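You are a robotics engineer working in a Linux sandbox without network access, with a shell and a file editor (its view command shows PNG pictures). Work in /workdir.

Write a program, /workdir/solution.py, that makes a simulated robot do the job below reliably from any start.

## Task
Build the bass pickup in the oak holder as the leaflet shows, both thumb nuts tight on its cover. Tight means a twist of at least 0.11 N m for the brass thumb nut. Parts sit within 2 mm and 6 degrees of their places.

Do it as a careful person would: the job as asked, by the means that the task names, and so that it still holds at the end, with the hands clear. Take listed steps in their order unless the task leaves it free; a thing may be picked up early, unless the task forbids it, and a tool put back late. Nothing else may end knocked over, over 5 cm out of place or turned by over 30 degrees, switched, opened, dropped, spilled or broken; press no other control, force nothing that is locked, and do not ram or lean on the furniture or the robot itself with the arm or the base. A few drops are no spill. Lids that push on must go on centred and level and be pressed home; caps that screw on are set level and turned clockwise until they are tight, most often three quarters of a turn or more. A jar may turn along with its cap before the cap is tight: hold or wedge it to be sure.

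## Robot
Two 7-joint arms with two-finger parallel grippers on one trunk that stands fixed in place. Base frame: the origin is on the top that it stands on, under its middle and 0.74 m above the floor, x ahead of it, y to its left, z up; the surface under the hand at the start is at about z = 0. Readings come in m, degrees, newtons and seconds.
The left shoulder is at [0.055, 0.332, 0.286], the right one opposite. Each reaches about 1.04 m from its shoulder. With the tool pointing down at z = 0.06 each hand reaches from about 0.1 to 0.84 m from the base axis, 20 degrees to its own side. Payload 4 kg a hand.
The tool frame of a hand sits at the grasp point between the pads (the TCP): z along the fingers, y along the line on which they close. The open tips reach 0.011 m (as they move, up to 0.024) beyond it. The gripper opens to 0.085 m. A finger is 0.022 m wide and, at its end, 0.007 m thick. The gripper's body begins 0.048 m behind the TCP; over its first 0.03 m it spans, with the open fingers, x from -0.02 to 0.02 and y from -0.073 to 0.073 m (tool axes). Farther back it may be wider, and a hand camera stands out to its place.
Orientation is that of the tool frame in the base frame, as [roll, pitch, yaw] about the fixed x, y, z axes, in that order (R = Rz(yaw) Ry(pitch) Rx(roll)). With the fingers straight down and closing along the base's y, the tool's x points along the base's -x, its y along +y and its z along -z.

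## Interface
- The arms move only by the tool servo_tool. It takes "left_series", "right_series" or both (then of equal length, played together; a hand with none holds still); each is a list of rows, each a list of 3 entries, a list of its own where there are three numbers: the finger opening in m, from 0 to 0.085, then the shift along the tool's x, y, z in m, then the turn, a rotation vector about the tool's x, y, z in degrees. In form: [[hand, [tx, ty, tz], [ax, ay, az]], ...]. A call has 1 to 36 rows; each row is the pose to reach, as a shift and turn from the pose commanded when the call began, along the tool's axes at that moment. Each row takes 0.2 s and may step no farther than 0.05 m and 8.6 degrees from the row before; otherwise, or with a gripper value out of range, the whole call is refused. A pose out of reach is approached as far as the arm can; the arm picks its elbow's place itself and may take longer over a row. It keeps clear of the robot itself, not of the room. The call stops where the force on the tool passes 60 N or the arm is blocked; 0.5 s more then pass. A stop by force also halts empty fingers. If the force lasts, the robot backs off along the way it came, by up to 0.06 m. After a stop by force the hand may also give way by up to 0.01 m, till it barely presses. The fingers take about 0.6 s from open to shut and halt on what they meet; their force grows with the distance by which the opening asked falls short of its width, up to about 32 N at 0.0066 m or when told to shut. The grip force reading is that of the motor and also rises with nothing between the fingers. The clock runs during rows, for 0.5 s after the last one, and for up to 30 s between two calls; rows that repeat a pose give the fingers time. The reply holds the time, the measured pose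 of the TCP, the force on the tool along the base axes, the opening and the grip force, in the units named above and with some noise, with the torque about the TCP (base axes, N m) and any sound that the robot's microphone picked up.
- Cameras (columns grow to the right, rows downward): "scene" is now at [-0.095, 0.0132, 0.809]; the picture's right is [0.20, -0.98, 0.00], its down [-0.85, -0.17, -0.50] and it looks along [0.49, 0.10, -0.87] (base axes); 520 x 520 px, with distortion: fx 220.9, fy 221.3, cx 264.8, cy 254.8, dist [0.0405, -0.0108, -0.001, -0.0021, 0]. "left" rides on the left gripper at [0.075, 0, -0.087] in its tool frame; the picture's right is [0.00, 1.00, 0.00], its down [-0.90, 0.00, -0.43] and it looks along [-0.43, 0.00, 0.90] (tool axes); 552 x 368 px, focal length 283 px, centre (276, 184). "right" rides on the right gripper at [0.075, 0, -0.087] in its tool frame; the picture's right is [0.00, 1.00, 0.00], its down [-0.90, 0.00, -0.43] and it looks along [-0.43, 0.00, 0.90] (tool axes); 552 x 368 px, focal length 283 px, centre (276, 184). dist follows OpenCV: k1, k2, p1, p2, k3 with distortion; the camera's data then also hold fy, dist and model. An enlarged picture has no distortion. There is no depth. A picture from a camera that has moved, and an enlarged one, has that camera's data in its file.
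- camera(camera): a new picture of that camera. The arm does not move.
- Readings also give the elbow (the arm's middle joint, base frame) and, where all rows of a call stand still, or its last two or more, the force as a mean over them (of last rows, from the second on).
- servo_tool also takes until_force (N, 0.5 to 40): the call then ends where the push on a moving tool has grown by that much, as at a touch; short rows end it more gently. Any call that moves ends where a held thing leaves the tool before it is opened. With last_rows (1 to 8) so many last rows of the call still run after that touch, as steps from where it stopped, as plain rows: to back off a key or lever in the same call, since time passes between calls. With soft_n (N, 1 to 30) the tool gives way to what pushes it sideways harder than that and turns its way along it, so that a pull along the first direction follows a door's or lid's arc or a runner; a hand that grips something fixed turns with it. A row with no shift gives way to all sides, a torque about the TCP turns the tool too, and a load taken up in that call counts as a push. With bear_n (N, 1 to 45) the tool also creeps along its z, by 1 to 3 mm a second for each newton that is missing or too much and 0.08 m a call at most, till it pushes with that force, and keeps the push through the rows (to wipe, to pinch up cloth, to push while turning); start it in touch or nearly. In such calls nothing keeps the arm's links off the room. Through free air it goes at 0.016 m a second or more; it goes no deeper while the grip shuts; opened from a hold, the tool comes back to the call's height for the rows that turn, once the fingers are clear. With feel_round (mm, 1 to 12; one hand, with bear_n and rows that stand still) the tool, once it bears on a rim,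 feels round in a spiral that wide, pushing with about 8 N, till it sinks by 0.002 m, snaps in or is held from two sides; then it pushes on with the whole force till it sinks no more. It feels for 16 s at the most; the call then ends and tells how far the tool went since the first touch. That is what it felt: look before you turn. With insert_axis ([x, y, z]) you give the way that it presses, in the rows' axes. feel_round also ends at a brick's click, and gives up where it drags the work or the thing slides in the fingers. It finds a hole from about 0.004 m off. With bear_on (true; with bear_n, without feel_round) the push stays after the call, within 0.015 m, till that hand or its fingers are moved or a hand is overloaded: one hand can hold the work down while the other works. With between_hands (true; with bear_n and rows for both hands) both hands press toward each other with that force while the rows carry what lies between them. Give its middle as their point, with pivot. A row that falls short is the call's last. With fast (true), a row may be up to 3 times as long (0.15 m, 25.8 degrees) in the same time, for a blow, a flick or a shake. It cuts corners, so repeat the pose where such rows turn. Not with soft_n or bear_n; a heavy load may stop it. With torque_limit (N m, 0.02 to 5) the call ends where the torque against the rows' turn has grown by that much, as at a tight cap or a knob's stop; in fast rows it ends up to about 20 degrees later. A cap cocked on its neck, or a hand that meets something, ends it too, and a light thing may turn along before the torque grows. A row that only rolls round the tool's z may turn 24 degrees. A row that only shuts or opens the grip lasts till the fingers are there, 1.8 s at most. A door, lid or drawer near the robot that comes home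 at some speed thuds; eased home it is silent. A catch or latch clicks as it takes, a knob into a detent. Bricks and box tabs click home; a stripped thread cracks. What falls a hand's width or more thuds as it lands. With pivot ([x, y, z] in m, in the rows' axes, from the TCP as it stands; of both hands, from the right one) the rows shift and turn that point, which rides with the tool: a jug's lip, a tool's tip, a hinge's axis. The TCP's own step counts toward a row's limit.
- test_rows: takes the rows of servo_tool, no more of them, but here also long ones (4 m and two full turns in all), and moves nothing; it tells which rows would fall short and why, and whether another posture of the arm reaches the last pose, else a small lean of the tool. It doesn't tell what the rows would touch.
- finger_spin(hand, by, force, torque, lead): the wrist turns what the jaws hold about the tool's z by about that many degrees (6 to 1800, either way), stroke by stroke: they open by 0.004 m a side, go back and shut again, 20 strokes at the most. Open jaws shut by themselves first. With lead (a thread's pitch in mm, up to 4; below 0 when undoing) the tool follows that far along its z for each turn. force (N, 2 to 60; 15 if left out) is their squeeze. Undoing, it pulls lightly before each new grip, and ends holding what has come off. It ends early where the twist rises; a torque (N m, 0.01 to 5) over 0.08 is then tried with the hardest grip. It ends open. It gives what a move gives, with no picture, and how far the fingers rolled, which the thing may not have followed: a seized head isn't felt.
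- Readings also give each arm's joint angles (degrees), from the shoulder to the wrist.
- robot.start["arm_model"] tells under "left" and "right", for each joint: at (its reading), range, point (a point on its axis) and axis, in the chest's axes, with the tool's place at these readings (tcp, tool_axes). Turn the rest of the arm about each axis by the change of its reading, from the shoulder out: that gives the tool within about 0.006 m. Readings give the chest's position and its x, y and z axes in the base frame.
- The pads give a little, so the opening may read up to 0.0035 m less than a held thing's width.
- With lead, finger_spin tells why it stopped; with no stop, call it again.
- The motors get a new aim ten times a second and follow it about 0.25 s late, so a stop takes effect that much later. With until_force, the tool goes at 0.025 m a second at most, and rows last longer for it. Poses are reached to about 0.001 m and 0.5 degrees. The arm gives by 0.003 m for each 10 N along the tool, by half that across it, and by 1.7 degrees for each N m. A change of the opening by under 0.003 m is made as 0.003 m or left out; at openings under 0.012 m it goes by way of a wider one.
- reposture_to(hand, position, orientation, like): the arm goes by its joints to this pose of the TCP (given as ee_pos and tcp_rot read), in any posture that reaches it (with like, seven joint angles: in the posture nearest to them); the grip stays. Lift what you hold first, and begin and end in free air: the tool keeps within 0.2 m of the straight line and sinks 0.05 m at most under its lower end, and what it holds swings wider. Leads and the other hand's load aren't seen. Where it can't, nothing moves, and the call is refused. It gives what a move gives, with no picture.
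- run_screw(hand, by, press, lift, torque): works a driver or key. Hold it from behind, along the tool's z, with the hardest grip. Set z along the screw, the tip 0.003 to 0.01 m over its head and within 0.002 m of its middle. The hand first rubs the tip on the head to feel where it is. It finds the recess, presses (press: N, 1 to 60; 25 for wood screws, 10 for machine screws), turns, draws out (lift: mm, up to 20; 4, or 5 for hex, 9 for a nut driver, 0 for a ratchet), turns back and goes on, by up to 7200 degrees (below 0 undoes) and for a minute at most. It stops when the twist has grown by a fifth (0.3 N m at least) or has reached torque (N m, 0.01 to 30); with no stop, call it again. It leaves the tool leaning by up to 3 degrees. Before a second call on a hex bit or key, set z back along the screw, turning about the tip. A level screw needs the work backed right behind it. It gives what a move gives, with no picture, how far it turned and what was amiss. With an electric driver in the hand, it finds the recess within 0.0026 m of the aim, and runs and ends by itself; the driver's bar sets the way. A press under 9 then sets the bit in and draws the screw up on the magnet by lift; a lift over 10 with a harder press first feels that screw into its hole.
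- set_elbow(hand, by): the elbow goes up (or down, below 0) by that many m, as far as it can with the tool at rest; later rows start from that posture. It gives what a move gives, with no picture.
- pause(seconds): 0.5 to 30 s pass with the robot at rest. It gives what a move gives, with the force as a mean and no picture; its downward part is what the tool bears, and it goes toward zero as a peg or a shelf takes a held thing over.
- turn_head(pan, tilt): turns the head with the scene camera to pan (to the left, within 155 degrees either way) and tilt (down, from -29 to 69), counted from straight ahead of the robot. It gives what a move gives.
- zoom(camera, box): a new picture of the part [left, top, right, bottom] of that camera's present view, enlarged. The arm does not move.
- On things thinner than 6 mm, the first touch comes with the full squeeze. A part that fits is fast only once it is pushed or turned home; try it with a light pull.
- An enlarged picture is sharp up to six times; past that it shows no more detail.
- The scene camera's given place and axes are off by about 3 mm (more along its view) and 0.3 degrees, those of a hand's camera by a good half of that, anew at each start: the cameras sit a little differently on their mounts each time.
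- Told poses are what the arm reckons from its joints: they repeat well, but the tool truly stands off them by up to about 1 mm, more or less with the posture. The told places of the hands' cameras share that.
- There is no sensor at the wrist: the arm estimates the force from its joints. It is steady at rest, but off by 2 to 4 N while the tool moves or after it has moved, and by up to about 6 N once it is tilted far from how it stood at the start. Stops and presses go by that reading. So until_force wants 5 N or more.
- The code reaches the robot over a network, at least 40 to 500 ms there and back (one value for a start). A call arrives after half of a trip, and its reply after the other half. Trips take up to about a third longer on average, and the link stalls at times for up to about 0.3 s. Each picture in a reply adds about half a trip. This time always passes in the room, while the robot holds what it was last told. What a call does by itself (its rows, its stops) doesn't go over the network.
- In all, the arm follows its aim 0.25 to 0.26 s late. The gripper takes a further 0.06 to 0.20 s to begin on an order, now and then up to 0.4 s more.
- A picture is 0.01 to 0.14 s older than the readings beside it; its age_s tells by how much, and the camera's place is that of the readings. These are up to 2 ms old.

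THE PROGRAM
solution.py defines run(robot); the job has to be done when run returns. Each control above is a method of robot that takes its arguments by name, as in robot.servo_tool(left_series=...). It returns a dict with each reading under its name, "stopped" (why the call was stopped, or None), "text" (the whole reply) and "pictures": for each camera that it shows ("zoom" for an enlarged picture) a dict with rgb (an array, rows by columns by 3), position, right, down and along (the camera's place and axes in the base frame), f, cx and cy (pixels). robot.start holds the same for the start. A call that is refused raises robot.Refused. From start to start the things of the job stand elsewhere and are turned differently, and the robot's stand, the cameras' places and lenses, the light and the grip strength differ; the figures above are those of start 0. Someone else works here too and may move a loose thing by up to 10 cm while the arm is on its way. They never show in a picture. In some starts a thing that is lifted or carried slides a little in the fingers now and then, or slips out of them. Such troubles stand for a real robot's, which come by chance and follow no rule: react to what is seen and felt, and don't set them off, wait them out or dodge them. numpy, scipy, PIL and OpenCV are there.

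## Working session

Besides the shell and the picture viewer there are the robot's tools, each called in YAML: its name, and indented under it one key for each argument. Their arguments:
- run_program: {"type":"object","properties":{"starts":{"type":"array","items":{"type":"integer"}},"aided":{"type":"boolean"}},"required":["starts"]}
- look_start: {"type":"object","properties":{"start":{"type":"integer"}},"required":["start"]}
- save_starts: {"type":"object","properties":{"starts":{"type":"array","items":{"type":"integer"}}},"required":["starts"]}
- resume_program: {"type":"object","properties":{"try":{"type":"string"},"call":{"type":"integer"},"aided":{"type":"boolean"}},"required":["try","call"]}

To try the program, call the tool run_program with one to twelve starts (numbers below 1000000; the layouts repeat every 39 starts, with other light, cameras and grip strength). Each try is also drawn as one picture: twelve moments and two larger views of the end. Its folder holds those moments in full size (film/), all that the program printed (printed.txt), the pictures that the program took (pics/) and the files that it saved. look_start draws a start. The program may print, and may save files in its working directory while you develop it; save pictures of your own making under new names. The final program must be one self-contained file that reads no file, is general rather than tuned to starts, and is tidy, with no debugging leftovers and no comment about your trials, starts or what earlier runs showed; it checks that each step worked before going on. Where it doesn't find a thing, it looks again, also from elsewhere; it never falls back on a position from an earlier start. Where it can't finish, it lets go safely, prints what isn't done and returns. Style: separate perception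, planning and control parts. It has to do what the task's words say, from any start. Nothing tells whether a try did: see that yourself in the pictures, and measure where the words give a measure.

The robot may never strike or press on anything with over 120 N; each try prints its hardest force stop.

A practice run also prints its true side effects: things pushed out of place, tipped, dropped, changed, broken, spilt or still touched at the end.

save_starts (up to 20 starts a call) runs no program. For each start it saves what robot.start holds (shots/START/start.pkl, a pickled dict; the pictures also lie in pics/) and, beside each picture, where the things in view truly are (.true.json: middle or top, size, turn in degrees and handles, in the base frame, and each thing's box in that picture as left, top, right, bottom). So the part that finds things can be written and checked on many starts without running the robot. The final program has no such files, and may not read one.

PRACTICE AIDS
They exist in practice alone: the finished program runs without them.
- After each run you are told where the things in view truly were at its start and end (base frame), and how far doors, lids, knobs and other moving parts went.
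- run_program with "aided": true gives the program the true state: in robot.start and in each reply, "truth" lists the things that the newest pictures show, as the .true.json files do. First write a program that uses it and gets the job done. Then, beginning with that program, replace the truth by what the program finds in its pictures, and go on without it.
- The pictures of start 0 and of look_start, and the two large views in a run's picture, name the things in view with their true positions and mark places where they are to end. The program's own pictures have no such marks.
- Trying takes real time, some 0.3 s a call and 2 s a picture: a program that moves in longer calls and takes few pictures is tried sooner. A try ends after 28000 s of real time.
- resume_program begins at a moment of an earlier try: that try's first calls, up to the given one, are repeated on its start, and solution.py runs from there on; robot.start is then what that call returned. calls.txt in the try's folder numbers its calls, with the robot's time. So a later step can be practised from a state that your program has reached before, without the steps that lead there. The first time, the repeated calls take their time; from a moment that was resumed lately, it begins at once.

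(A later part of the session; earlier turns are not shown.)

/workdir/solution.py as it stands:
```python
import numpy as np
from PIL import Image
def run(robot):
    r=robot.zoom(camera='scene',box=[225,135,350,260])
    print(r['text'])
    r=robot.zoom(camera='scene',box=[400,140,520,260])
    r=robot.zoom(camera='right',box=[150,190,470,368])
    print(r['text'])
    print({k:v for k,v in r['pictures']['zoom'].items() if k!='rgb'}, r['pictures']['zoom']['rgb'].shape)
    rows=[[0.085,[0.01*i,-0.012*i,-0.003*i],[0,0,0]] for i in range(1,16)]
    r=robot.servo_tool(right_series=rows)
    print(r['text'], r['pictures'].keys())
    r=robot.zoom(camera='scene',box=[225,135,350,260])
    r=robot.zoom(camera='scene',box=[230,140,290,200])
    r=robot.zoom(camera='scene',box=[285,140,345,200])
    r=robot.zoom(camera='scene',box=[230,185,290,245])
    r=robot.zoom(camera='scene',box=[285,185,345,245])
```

View /tmp/a.png

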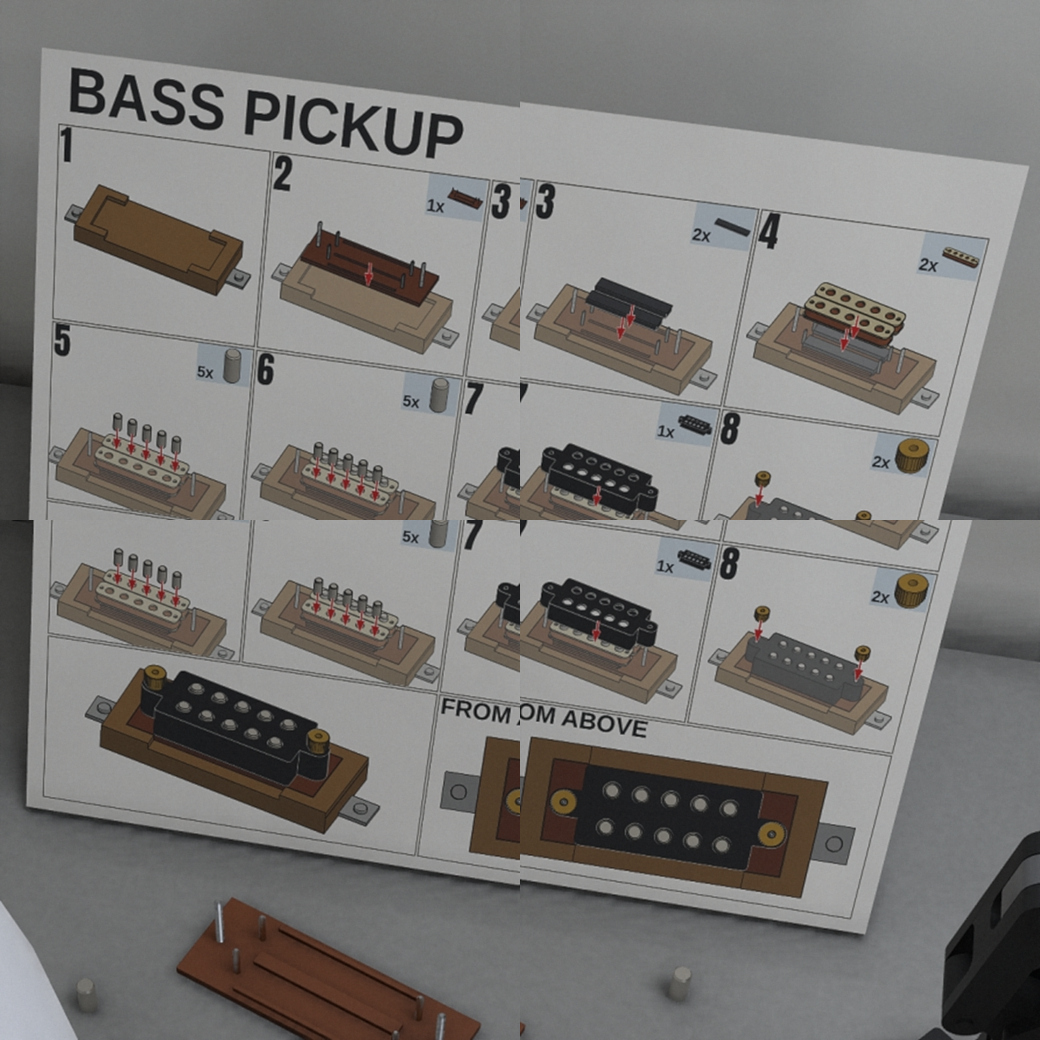

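View /workdir/runs/003_start0/film.png

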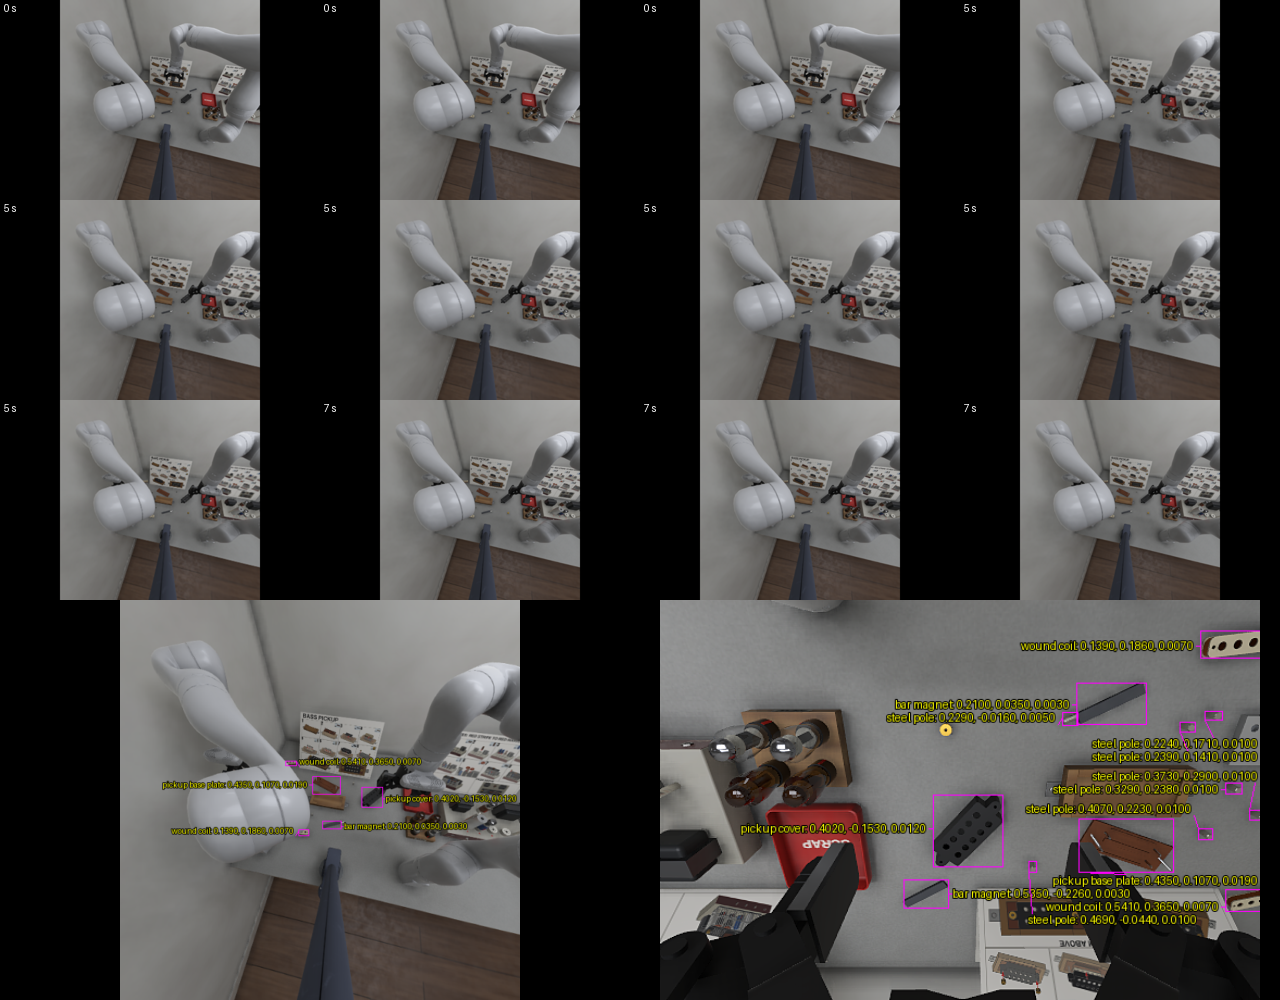

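```bash
cd /workdir; cat > /tmp/st.py <<'E'
import json,pickle,numpy as np,collections
allp=collections.defaultdict(list)
for s in range(39):
    th={}
    for c in ['scene','left','right']:
        for t in json.load(open(f'shots/{s}/pics/000_{c}.true.json'))['things']:
            th[(t['name'],tuple(t['centre']))]=t
    d=pickle.load(open(f'shots/{s}/start.pkl','rb'))
    cnt=collections.Counter(k[0] for k in th)
    ly=[(t['name'][:9],t['centre'],t['tilt']) for t in th.values() if t['tilt']>3]
    print(s,[cnt[k] for k in sorted(cnt)],d['left_ee_pos'],d['right_ee_pos'],d['head pan, tilt'],ly, )
    for t in th.values(): allp[t['name']].append(t['centre']+t['size'])
for k,v in allp.items():
    v=np.array(v);print(k,len(v),v.min(0),v.max(0))
E
python3 /tmp/st.py
```

```text
0 [2, 1, 1, 10, 2] [0.2071, 0.3142, 0.3342] [0.3754, 0.0186, 0.2896] [11.5, 60.3] [('steel pol', [0.229, -0.016, 0.005], 90)]
1 [2, 2, 1, 1, 8, 2] [0.3057, 0.343, 0.315] [0.3737, 0.0427, 0.2466] [5.7, 61.5] []
2 [2, 1, 1, 1, 9, 2] [0.2872, 0.3592, 0.3337] [0.3759, -0.0068, 0.2963] [5.9, 60.8] [('steel pol', [0.451, 0.142, 0.005], 90)]
3 [2, 1, 1, 1, 1, 1, 1, 6, 2] [0.4283, 0.4625, 0.2617] [0.3735, 0.0451, 0.3457] [17.7, 63.4] []
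4 [2, 2, 2, 1, 1, 6, 2] [0.3857, 0.4948, 0.3355] [0.3702, 0.0647, 0.3286] [40.2, 52.2] []
5 [2, 1, 1, 10, 2] [0.2057, 0.3151, 0.2871] [0.3732, 0.0467, 0.3412] [13.9, 64.3] []
6 [2, 2, 1, 1, 1, 8, 1] [0.4307, 0.4556, 0.2507] [0.3753, 0.0255, 0.3241] [28.2, 58.9] []
7 [2, 1, 2, 1, 1, 1, 6, 2] [0.3911, 0.5503, 0.3507] [0.3759, 0.02, 0.2549] [23.4, 63.8] []
8 [2, 1, 1, 10, 2] [0.0616, 0.6769, 0.2493] [0.3715, 0.0611, 0.2538] [43.4, 55.1] []
9 [2, 1, 2, 1, 1, 1, 1, 1, 4, 2] [0.4247, 0.1758, 0.2812] [0.4113, -0.2067, 0.3489] [5.5, 64.7] []
10 [2, 1, 1, 1, 9, 2] [0.2368, 0.292, 0.2994] [0.3758, 0.0141, 0.2622] [4.5, 61.7] []
11 [2, 2, 1, 1, 1, 1, 1, 6, 1] [0.3543, 0.5, 0.3504] [0.3758, 0.0217, 0.3367] [39.3, 65.5] []
12 [2, 2, 1, 1, 8, 2] [0.3536, 0.5183, 0.351] [0.3747, 0.0324, 0.2847] [37.0, 58.1] [('steel pol', [0.451, 0.342, 0.005], 90)]
13 [2, 1, 1, 1, 9, 2] [0.2867, 0.3595, 0.3075] [0.3745, 0.0362, 0.2703] [11.1, 63.5] []
14 [2, 2, 1, 1, 1, 1, 1, 1, 4, 2] [0.529, 0.3372, 0.2579] [0.4553, -0.0631, 0.244] [5.0, 63.0] []
15 [2, 2, 1, 1, 8, 2] [0.3094, 0.3407, 0.3073] [0.3743, 0.0382, 0.2811] [6.4, 62.2] []
16 [2, 2, 1, 1, 8, 2] [0.3987, 0.3702, 0.3446] [0.376, -0.0121, 0.3195] [15.7, 58.0] []
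17 [2, 2, 1, 1, 8, 2] [0.3976, 0.371, 0.3065] [0.4553, -0.0641, 0.287] [-2.0, 65.2] []
18 [2, 2, 1, 1, 8, 2] [0.2807, 0.3641, 0.3287] [0.3731, 0.0507, 0.3451] [19.0, 64.6] []
19 [2, 1, 1, 1, 1, 1, 1, 1, 5, 2] [0.38, 0.3882, 0.3286] [0.4561, -0.0569, 0.2613] [8.6, 58.0] [('steel pol', [0.265, 0.234, 0.006], 102)]
20 [2, 1, 1, 1, 1, 1, 1, 6, 2] [0.4195, 0.4657, 0.2955] [0.373, 0.0474, 0.2943] [28.3, 67.0] []
21 [2, 1, 1, 1, 1, 1, 1, 6, 2] [0.4308, 0.3312, 0.2404] [0.374, -0.0394, 0.3071] [18.0, 65.8] []
22 [2, 1, 1, 1, 9, 2] [0.3242, 0.3264, 0.3492] [0.3758, 0.0176, 0.3025] [7.7, 59.7] []
23 [2, 1, 1, 1, 1, 1, 7, 2] [0.4575, 0.5068, 0.2898] [0.3757, 0.0137, 0.2714] [29.3, 57.4] []
24 [2, 1, 1, 10, 2] [0.2234, 0.3029, 0.3072] [0.3717, 0.0582, 0.3018] [10.7, 63.6] []
25 [2, 2, 1, 1, 8, 2] [0.2831, 0.3618, 0.2975] [0.3743, 0.0356, 0.3158] [9.6, 64.6] []
26 [2, 2, 2, 1, 1, 1, 6, 1] [0.3978, 0.4552, 0.2914] [0.3761, 0.0088, 0.2827] [35.8, 62.0] []
27 [2, 2, 1, 1, 8, 2] [0.0687, 0.8056, 0.3107] [0.3763, 0.0089, 0.3292] [48.5, 60.8] []
28 [2, 1, 1, 1, 1, 1, 7, 2] [0.3881, 0.2469, 0.317] [0.5357, -0.0901, 0.2496] [2.8, 63.1] []
29 [2, 1, 1, 1, 1, 1, 1, 1, 5, 2] [0.4441, 0.5361, 0.2866] [0.4526, 0.0811, 0.2937] [31.0, 62.0] []
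30 [2, 1, 1, 1, 1, 1, 1, 6, 2] [0.4068, 0.2142, 0.3235] [0.3718, -0.0574, 0.3335] [12.8, 61.7] []
31 [2, 1, 1, 1, 9, 2] [0.4329, 0.329, 0.2641] [0.4594, -0.0164, 0.2415] [5.1, 62.3] []
32 [2, 2, 1, 1, 1, 7, 2] [0.3677, 0.4507, 0.3508] [0.3728, 0.0486, 0.2471] [21.2, 61.2] []
33 [2, 2, 2, 1, 1, 1, 1, 1, 4, 1] [0.4663, 0.522, 0.3084] [0.3712, 0.0569, 0.2794] [38.0, 57.5] []
34 [2, 2, 1, 1, 1, 1, 1, 5, 2] [0.4724, 0.2685, 0.2535] [0.4961, -0.2224, 0.2928] [5.9, 68.8] []
35 [2, 1, 1, 1, 1, 8, 2] [0.4151, 0.4697, 0.2829] [0.3737, 0.0413, 0.3022] [22.3, 58.3] []
36 [2, 1, 1, 1, 1, 1, 7, 2] [0.4036, 0.3642, 0.2542] [0.3743, -0.0392, 0.3481] [6.2, 63.6] []
37 [2, 1, 1, 1, 1, 1, 7, 2] [0.3638, 0.4039, 0.3505] [0.3752, 0.0239, 0.2812] [13.4, 63.7] []
38 [2, 2, 1, 1, 1, 7, 2] [0.4291, 0.4572, 0.2915] [0.3754, 0.0222, 0.2981] [14.5, 62.7] []
pickup base plate 39 [ 0.038 -0.239  0.019  0.148  0.052  0.038] [0.436 0.319 0.019 0.148 0.052 0.038]
bar magnet 78 [ 0.126 -0.262  0.003  0.087  0.015  0.007] [0.555 0.674 0.003 0.087 0.015 0.007]
wound coil 74 [ 0.047 -0.051  0.007  0.102  0.023  0.014] [0.541 0.842 0.007 0.102 0.023 0.014]
steel pole 282 [ 0.065 -0.191  0.005  0.01   0.01   0.019] [0.578 0.875 0.016 0.01  0.01  0.019]
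pickup cover 38 [ 0.154 -0.221  0.012  0.144  0.052  0.024] [0.51  0.4   0.012 0.144 0.052 0.024]
brass thumb nut 45 [ 0.162 -0.246  0.006  0.015  0.015  0.012] [0.475 0.508 0.006 0.015 0.015 0.012]
pole block 18 [0.209 0.292 0.006 0.152 0.068 0.011] [0.259 0.492 0.006 0.152 0.068 0.011]
pickup leaflet 14 [0.561 0.062 0.133 0.42  0.193 0.265] [0.619 0.307 0.133 0.42  0.193 0.265]
burnt valve 20 [ 0.246 -0.415  0.063  0.039  0.039  0.107] [0.296 0.049 0.063 0.039 0.039 0.107]
output valve 12 [ 0.192 -0.351  0.063  0.039  0.039  0.107] [0.242 0.049 0.063 0.039 0.039 0.107]
scrap tray 4 [ 0.379 -0.381  0.015  0.135  0.15   0.03 ] [ 0.429 -0.181  0.015  0.135  0.15   0.03 ]
```

```bash
cd /workdir; cat > /tmp/st.py <<'E'
import json,pickle,numpy as np,collections
import cv2
ims=[]
for s in range(39):
    th={}
    for c in ['scene','left','right']:
        for t in json.load(open(f'shots/{s}/pics/000_{c}.true.json'))['things']:
            th[(t['name'],tuple(t['centre']))]=t
    print(s,[(t['name'][-8:],t['centre'],t['yaw']) for t in th.values() if t['name'] in('pole block','pickup leaflet','scrap tray') or (t['name']=='steel pole' and t['centre'][2]!=0.01)])
    im=np.full((400,500,3),255,np.uint8)
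    P=lambda p:(int(380-p[1]*400),int(340-p[0]*400))
    cv2.circle(im,P((0,0)),15,(0,0,0),1);cv2.circle(im,P((0.06,0.33)),19,(0,0,0),1);cv2.circle(im,P((0.06,-0.33)),19,(0,0,0),1)
    for t in th.values():
        c=np.array(t['centre'][:2]);a=np.radians(t['yaw']);u=np.array([np.cos(a),np.sin(a)]);v=np.array([-u[1],u[0]])
        pts=np.array([P(c+u*i*t['size'][0]/2+v*j*t['size'][1]/2) for i,j in[(1,1),(1,-1),(-1,-1),(-1,1)]])
        col={'steel pole':(255,0,0),'bar magnet':(90,90,90),'wound coil':(0,200,200),'pickup cover':(0,0,0),'pickup base plate':(0,0,200),'brass thumb nut':(0,160,255)}.get(t['name'],(200,220,200))
        cv2.fillPoly(im,[pts],col)
    cv2.putText(im,str(s),(5,30),0,1,(0,0,0),2);cv2.rectangle(im,(0,0),(499,399),(0,0,0))
    ims.append(cv2.resize(im,None,fx=.6,fy=.6,interpolation=cv2.INTER_AREA))
ims+= [ims[0]*0]*3
cv2.imwrite('/tmp/a.png',np.vstack([np.hstack(ims[r*6:r*6+6]) for r in range(7)]))
E
python3 /tmp/st.py
```

```text
0 [('eel pole', [0.229, -0.016, 0.005], -155.0)]
1 []
2 [('eel pole', [0.451, 0.142, 0.005], 162.0)]
3 [('le block', [0.259, 0.392, 0.006], -90.0), (' leaflet', [0.618, 0.177, 0.133], -90.0)]
4 []
5 []
6 [('le block', [0.259, 0.392, 0.006], -90.0)]
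7 []
8 []
9 [(' leaflet', [0.618, 0.077, 0.133], -90.0), ('le block', [0.259, 0.292, 0.006], -90.0)]
10 []
11 [('le block', [0.259, 0.492, 0.006], -90.0)]
12 [('eel pole', [0.451, 0.342, 0.005], 84.0)]
13 []
14 [(' leaflet', [0.618, 0.077, 0.133], -90.0), ('le block', [0.259, 0.292, 0.006], -90.0), ('rap tray', [0.429, -0.381, 0.015], -90.0)]
15 []
16 []
17 []
18 []
19 [('eel pole', [0.265, 0.234, 0.006], 87.0), (' leaflet', [0.561, 0.11, 0.133], -93.0), ('le block', [0.209, 0.342, 0.006], -90.0), ('rap tray', [0.379, -0.331, 0.015], -90.0)]
20 [(' leaflet', [0.57, 0.225, 0.133], -90.0), ('le block', [0.209, 0.442, 0.006], -90.0)]
21 [('le block', [0.259, 0.292, 0.006], -90.0), (' leaflet', [0.618, 0.077, 0.133], -90.0)]
22 []
23 []
24 []
25 [('eel pole', [0.325, -0.028, 0.013], 135.0)]
26 [('le block', [0.259, 0.492, 0.006], -90.0)]
27 [('eel pole', [0.137, 0.633, 0.016], -73.0)]
28 [(' leaflet', [0.619, 0.065, 0.133], -90.0), ('le block', [0.259, 0.292, 0.006], -90.0)]
29 [('le block', [0.259, 0.492, 0.006], -90.0), (' leaflet', [0.609, 0.307, 0.133], -93.0), ('rap tray', [0.429, -0.181, 0.015], -90.0)]
30 [(' leaflet', [0.618, 0.077, 0.133], -90.0), ('le block', [0.259, 0.292, 0.006], -90.0)]
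31 []
32 [(' leaflet', [0.617, 0.177, 0.133], -89.0)]
33 [(' leaflet', [0.617, 0.293, 0.133], -90.0), ('rap tray', [0.429, -0.181, 0.015], -90.0), ('le block', [0.259, 0.492, 0.006], -90.0)]
34 [(' leaflet', [0.614, 0.062, 0.133], -89.0), ('le block', [0.259, 0.292, 0.006], -90.0)]
35 [('le block', [0.259, 0.392, 0.006], -90.0)]
36 [('le block', [0.259, 0.292, 0.006], -90.0), (' leaflet', [0.604, 0.079, 0.133], -92.0)]
37 [(' leaflet', [0.614, 0.138, 0.133], -89.0), ('le block', [0.259, 0.342, 0.006], -90.0)]
38 [('le block', [0.259, 0.392, 0.006], -90.0)]
```

View /tmp/a.png

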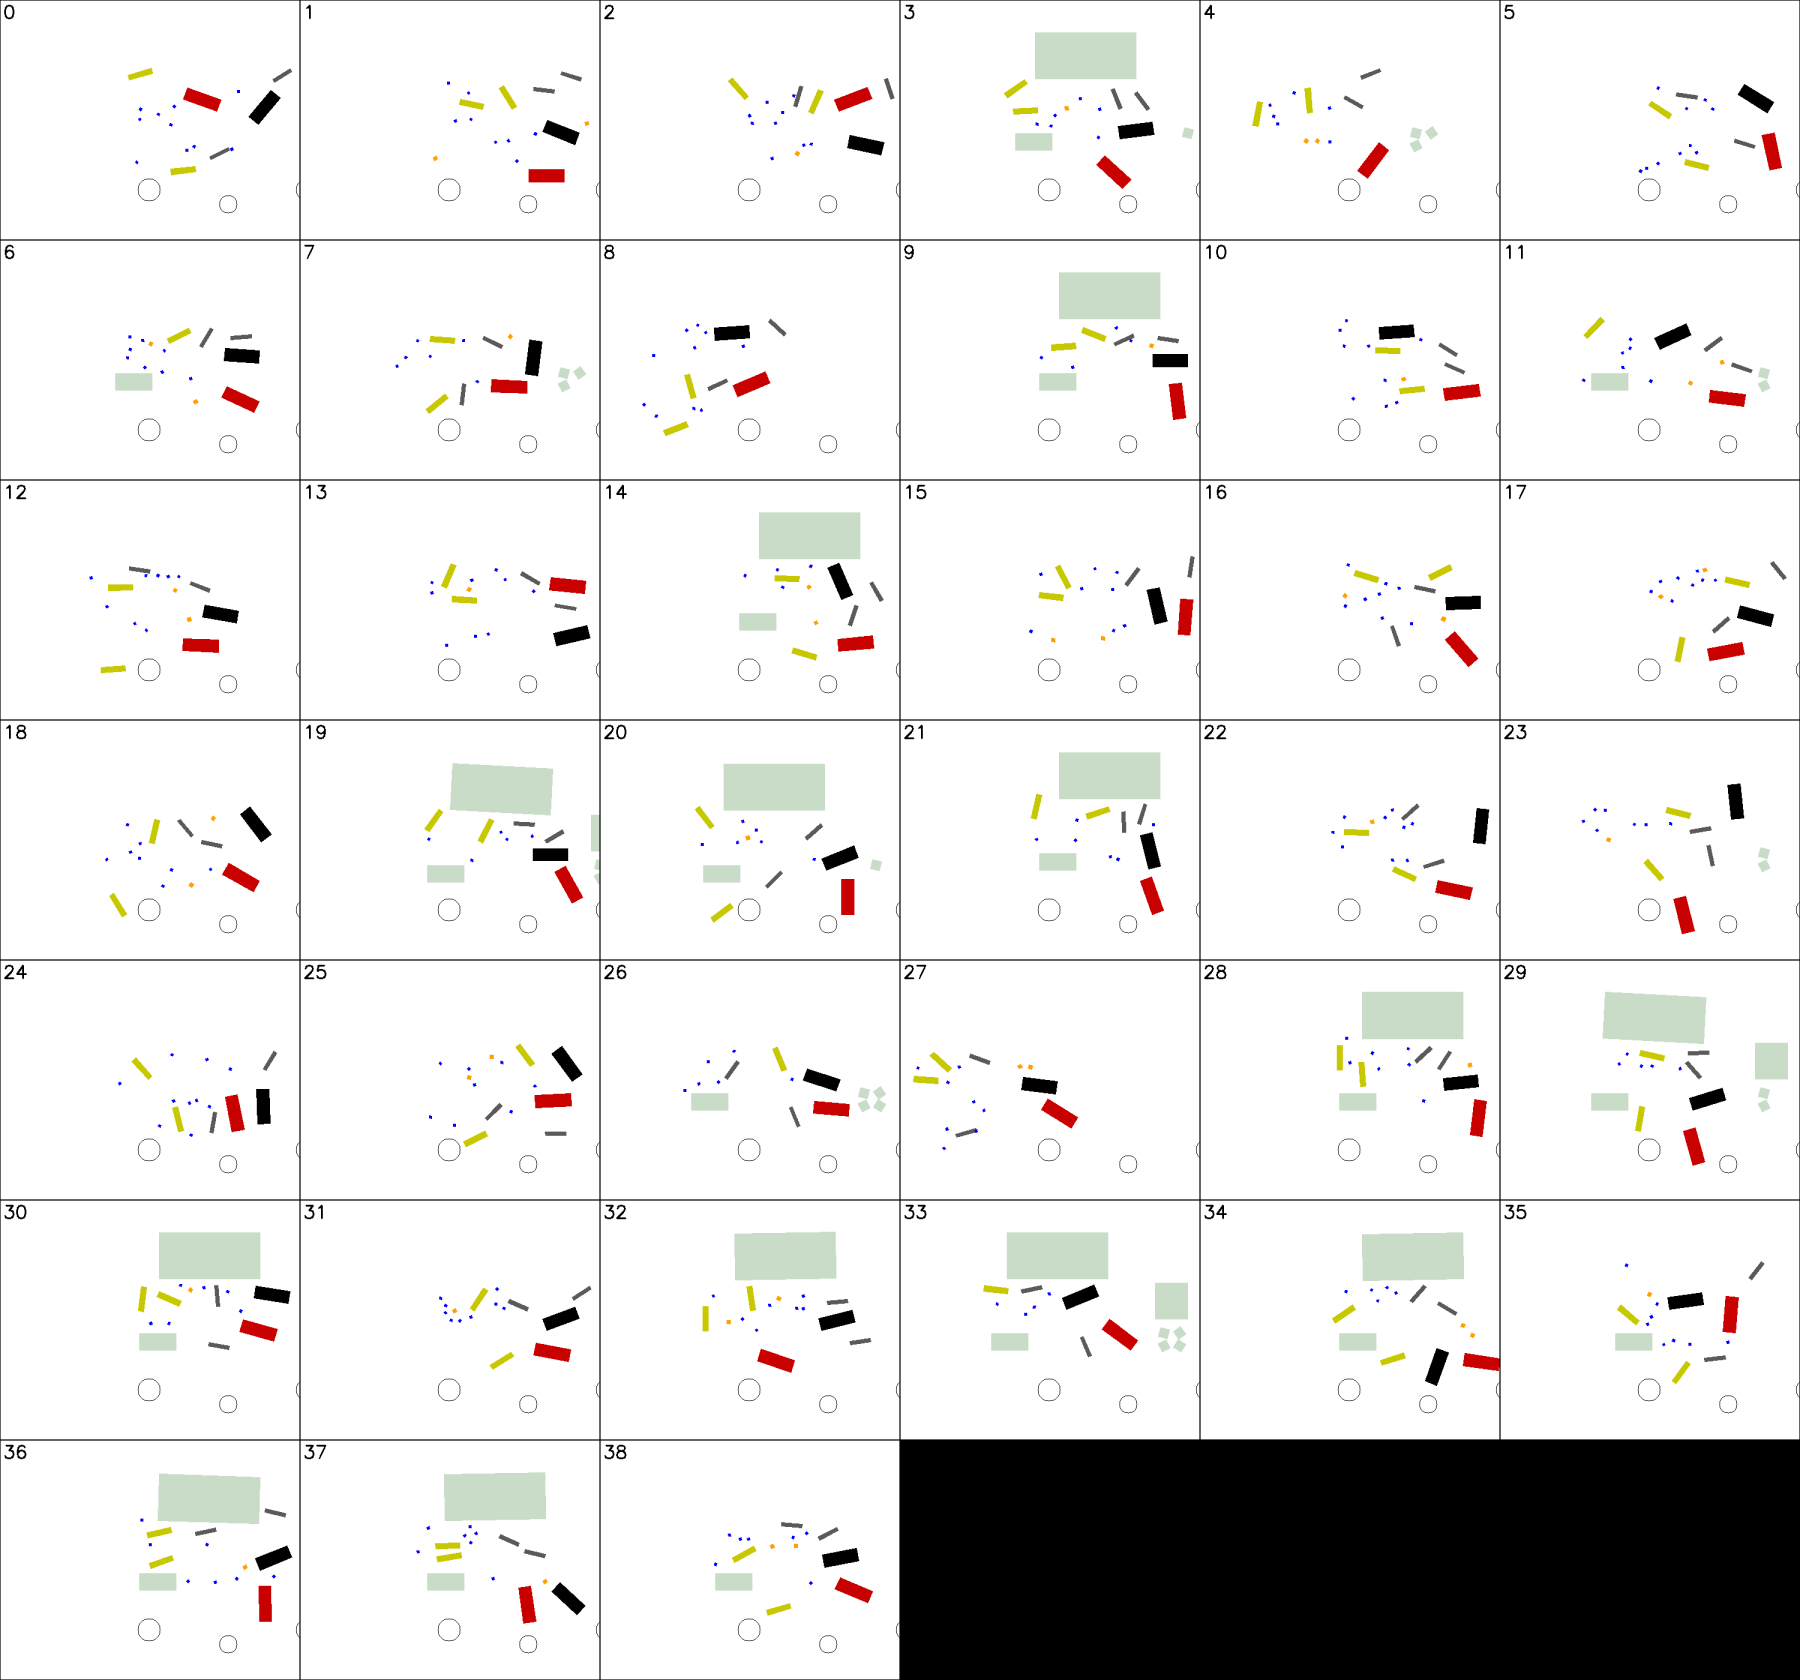

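```bash
mkdir -p /workdir/dev; cd /workdir; cat > dev/base.py <<'E'
import numpy as np, pickle
from scipy.spatial.transform import Rotation as Rot
def rpy(a): return Rot.from_euler('xyz',a,degrees=True).as_matrix()
def down(yaw=0,tilt=0):
    return Rot.from_euler('z',yaw,degrees=True).as_matrix()@np.diag([-1.,1,-1])@Rot.from_euler('y',tilt,degrees=True).as_matrix()
CAM=np.array([0.075,0,-0.087])
class H:
    def __init__(s,robot):
        s.r=robot; s.last=robot.start; s.gap={'left':0.085,'right':0.085}; s.log=[]
    def pose(s,h): return np.array(s.last[h+'_ee_pos']),rpy(s.last[h+'_tcp_rot'])
    def go(s,h,p,R=None,gap=None,step=0.04,hold=0,**kw):
        p0,R0=s.pose(h)
        if R is None:R=R0
        if gap is not None: s.gap[h]=gap
        t=R0.T@(np.array(p)-p0); w=Rot.from_matrix(R0.T@R).as_rotvec(degrees=True)
        n=int(max(1,np.ceil(np.linalg.norm(t)/step),np.ceil(np.linalg.norm(w)/8)))
        rows=[[s.gap[h],list(map(float,t*i/n)),list(map(float,w*i/n))] for i in range(1,n+1)]
        rows+=rows[-1:]*hold
        s.last=s.r.servo_tool(**{h+'_series':rows},**kw)
        p1,R1=s.pose(h)
        print('go',h,np.round(p,4),'err',np.round((p1-p)*1000,1),np.round(Rot.from_matrix(R.T@R1).as_rotvec(degrees=True),1),s.last['stopped'],s.last[h+'_force'],s.last[h+'_finger_gap'],s.last[h+'_gripper_force'],s.last[h+'_joint angles'])
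        extra=[l for l in s.last['text'].split('\n') if not l.startswith(('left_','right_','chest','head','time','left joints','right joints'))]
        if extra: print('   ',extra)
        return s.last
    def cam(s,h):
        r=s.r.camera(camera=h); s.pic=r['pictures'][h]; return s.pic
    def zoom(s,h,pt,w):
        p,R=s.pose(h); c=p+R@CAM
        A=R@np.array([[0,1,0],[-.9025,0,-.4306],[-.4306,0,.9025]]).T
        q=A.T@(np.array(pt)-c); u=276+283.2*q[0]/q[2]; v=184+283.2*q[1]/q[2]
        hw=min(276,max(46,283.2*w/2/q[2])); hh=hw*2/3
        u=np.clip(u,hw,552-hw); v=np.clip(v,hh,368-hh)
        r=s.r.zoom(camera=h,box=[float(x) for x in (u-hw,v-hh,u+hw,v+hh)])
        return r['pictures']['zoom']
E
cat dev/base.py > solution.py; cat >> solution.py <<'E'
def run(robot):
    h=H(robot)
    print(robot.start.keys())
    def top(hand,c,w,yaw=0,z=0.17,parts=()):
        R=down(yaw)
        cp=np.array([c[0],c[1],z])+R[:,0]*0.02
        h.go(hand,cp-R@CAM,R,hold=2)
        h.zoom(hand,c,w)
        for p in parts: h.zoom(hand,p,0.06)
    top('right',[0.32,0.09,0.02],0.26,z=0.25)
    top('right',[0.435,0.107,0.004],0.18,yaw=-20,z=0.2,parts=[[0.42,0.06,0.004],[0.45,0.155,0.004]])
    top('right',[0.402,-0.153,0.02],0.18,yaw=50,z=0.2,parts=[[0.44,-0.187,0.02]])
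    top('right',[0.21,0.03,0.005],0.14,yaw=27,z=0.18,parts=[[0.229,-0.012,0.005]])
    top('right',[0.24,-0.16,0.005],0.1,yaw=0,z=0.18)
    R=down(0)
    h.go('right',[0.42,-0.044,0.05],R,hold=2); h.cam('right'); h.zoom('right',[0.469,-0.044,0.01],0.03)
    h.go('right',[0.435,0.107,0.08],down(-20),hold=2); h.cam('right'); h.zoom('right',[0.42,0.06,0.015],0.06)
    h.go('right',[0.33,0.09,0.08],down(0),hold=2); h.cam('right'); h.zoom('right',[0.32,0.03,0.015],0.08);h.zoom('right',[0.32,0.15,0.015],0.08)
    h.go('right',[0.35,-0.15,0.15],down(0),hold=2)
    top('left',[0.44,0.365,0.014],0.14,yaw=0,z=0.25)
    h.go('left',[0.541,0.365,0.08],down(17),hold=2); h.cam('left'); h.zoom('left',[0.541,0.365,0.01],0.12);h.zoom('left',[0.53,0.40,0.01],0.05)
E
```

```text
(no output)
```

run_program:
  starts: [0]
  aided: true

```text
start 0: the program ran to its end; ended at 32 s after 31 calls; force stops 0; side effects: none; picture: runs/004_start0/film.png
truly, at the start (base frame, m): pickup base plate middle [0.435, 0.107, 0.019], turned -110.0 degrees; bar magnet middle [0.21, 0.035, 0.003], turned -63.0 degrees; wound coil middle [0.139, 0.186, 0.007], turned -84.0 degrees; bar magnet middle [0.535, -0.226, 0.003], turned 123.0 degrees; wound coil middle [0.541, 0.365, 0.007], turned -73.0 degrees; steel pole middle [0.353, 0.367, 0.01], turned 124.0 degrees; steel pole middle [0.229, -0.016, 0.005], turned -155.0 degrees; steel pole middle [0.407, 0.223, 0.01], turned 45.0 degrees; steel pole middle [0.224, 0.171, 0.01], turned 97.0 degrees; steel pole middle [0.469, -0.044, 0.01], turned -91.0 degrees; steel pole middle [0.394, 0.364, 0.01], turned -124.0 degrees; steel pole middle [0.329, 0.238, 0.01], turned 164.0 degrees; steel pole middle [0.239, 0.141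, 0.01], turned 56.0 degrees; steel pole middle [0.173, 0.38, 0.01], turned -134.0 degrees; steel pole middle [0.373, 0.29, 0.01], turned 69.0 degrees; pickup cover middle [0.402, -0.153, 0.012], turned -40.0 degrees
truly, at the end (base frame, m): pickup base plate middle [0.435, 0.107, 0.019], turned -110.0 degrees; bar magnet middle [0.21, 0.035, 0.003], turned -63.0 degrees; wound coil middle [0.139, 0.186, 0.007], turned -84.0 degrees; bar magnet middle [0.535, -0.226, 0.003], turned 123.0 degrees; wound coil middle [0.541, 0.365, 0.007], turned -73.0 degrees; pickup cover middle [0.402, -0.153, 0.012], turned -40.0 degrees; brass thumb nut middle [0.243, -0.182, 0.006], turned 119.0 degrees; burnt valve middle [0.296, -0.351, 0.063], turned -105.0 degrees; output valve middle [0.242, -0.351, 0.063], turned -62.0 degrees; burnt valve middle [0.296, -0.415, 0.063], turned -55.0 degrees; valve block middle [0.269, -0.383, 0.012], turned -90.0 degrees; scrap tray middle [0.429, -0.381, 0.015], turned -90.0 degrees; pickup leaflet middle [0.618, 0.077, 0.133], turned -90.0 degrees; output valve middle [0.242, -0.415, 0.063], turned -122.0 degrees; pole block middle [0.259, 0.292, 0.006], turned -90.0 degrees; shield can middle [0.304, -0.567, 0.101], turned -90.0 degrees
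dict_keys(['stopped', 'text', 'time', 'left_ee_pos', 'left_tcp_rot', 'left_force', 'left_ft_torque', 'left_finger_gap', 'left_gripper_force', 'left_joint angles', 'left_elbow', 'right_ee_pos', 'right_tcp_rot', 'right_force', 'right_ft_torque', 'right_finger_gap', 'right_gripper_force', 'right_joint angles', 'right_elbow', 'chest position', 'chest axes', 'head pan, tilt', 'truth', 'pictures', 'arm_model'])
go right [0.375 0.09  0.163] err [ 0.1 -0.1 -0.1] [-0.   0.  -0.1] None [-1.0, 0.7, 0.3] 0.0852 0.0 [52.1, 36.5, -1.4, 82.4, 1.0, 61.1, 126.4]
go right [0.4867 0.0882 0.113 ] err [-0.2  0.   0.2] [0. 0. 0.] None [-1.3, -0.6, 0.2] 0.0852 0.1 [45.5, 48.6, 2.5, 68.0, -2.1, 63.3, 117.1]
go right [ 0.4374 -0.1109  0.113 ] err [-0.5 -0.6 -0.1] [-0.2 -0.   0.4] None [-0.7, 1.2, 0.6] 0.0852 0.1 [6.4, 36.1, -35.0, 103.8, 26.5, 48.6, 175.4]
go right [0.259 0.055 0.093] err [-1.  -0.5 -0.5] [ 0.1  0.1 -0.3] None [1.1, -0.8, 0.6] 0.0852 0.1 [42.0, 37.0, -30.6, 105.5, 25.7, 44.8, 121.1]
go right [ 0.295 -0.16   0.093] err [ 0.2 -0.1 -0.3] [ 0.1 -0.3  0.1] None [0.2, -0.1, 1.1] 0.0852 0.1 [16.6, 22.3, -24.5, 131.8, 19.6, 29.0, 123.3]
go right [ 0.42  -0.044  0.05 ] err [0.  0.6 0.1] [-0.2  0.2  0. ] None [1.3, -0.8, -0.4] 0.0852 0.1 [24.1, 42.2, -21.5, 102.1, 22.1, 39.9, 122.3]
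go right [0.435 0.107 0.08 ] err [-0.8 -0.2 -0.5] [ 0.1 -0.  -0.1] None [-0.8, 0.2, 2.0] 0.0852 0.1 [41.2, 49.8, -15.7, 75.1, 14.3, 57.1, 100.8]
go right [0.33 0.09 0.08] err [ 0.5  0.2 -0.1] [-0.  -0.2 -0.2] None [0.5, -1.0, 0.9] 0.0852 0.0 [44.0, 42.6, -21.4, 92.9, 19.5, 48.1, 106.8]
go right [ 0.35 -0.15  0.15] err [-0.8 -0.7 -0.5] [-0.1  0.1  0.3] None [-0.6, 1.2, -0.1] 0.0852 0.1 [9.6, 19.7, -27.6, 118.7, 12.7, 44.4, 134.7]
go left [0.495 0.365 0.163] err [-0.1  0.3 -0.6] [-0.1  0.1 -0.1] None [0.6, -0.8, -1.8] 0.0852 0.0 [-146.3, -42.3, -112.0, 99.7, -42.1, 68.1, -133.8]
go left [0.541 0.365 0.08 ] err [ 0.2 -1.1  0. ] [-0. -0.  0.] None [0.3, 2.0, -0.8] 0.0852 0.2 [-150.9, -54.6, -116.1, 95.8, -53.6, 65.5, -146.9]
```

```bash
cd /workdir; cat > dev/sheet.py <<'E'
import sys,glob,cv2,numpy as np,os
# usage: sheet.py out cols scale files...
out,cols,sc=sys.argv[1],int(sys.argv[2]),float(sys.argv[3])
ims=[]
for f in sys.argv[4:]:
    im=cv2.imread(f)
    if im is None: continue
    im=cv2.resize(im,(int(552*sc),int(368*sc)),interpolation=cv2.INTER_AREA if sc<1 else cv2.INTER_CUBIC)
    cv2.putText(im,os.path.basename(f)[:-4],(3,14),0,0.5,(0,255,255),1); ims.append(im)
while len(ims)%cols: ims.append(ims[0]*0)
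cv2.imwrite(out,np.vstack([np.hstack(ims[i:i+cols]) for i in range(0,len(ims),cols)]))
E
ls runs/004_start0/pics/*.png | wc -l; f=($(ls runs/004_start0/pics/*.png | grep -v 000_)); python3 dev/sheet.py /tmp/a.png 3 1 ${f[@]:0:9};  python3 dev/sheet.py /tmp/b.png 3 1 ${f[@]:9:12}
```

```text
23
```

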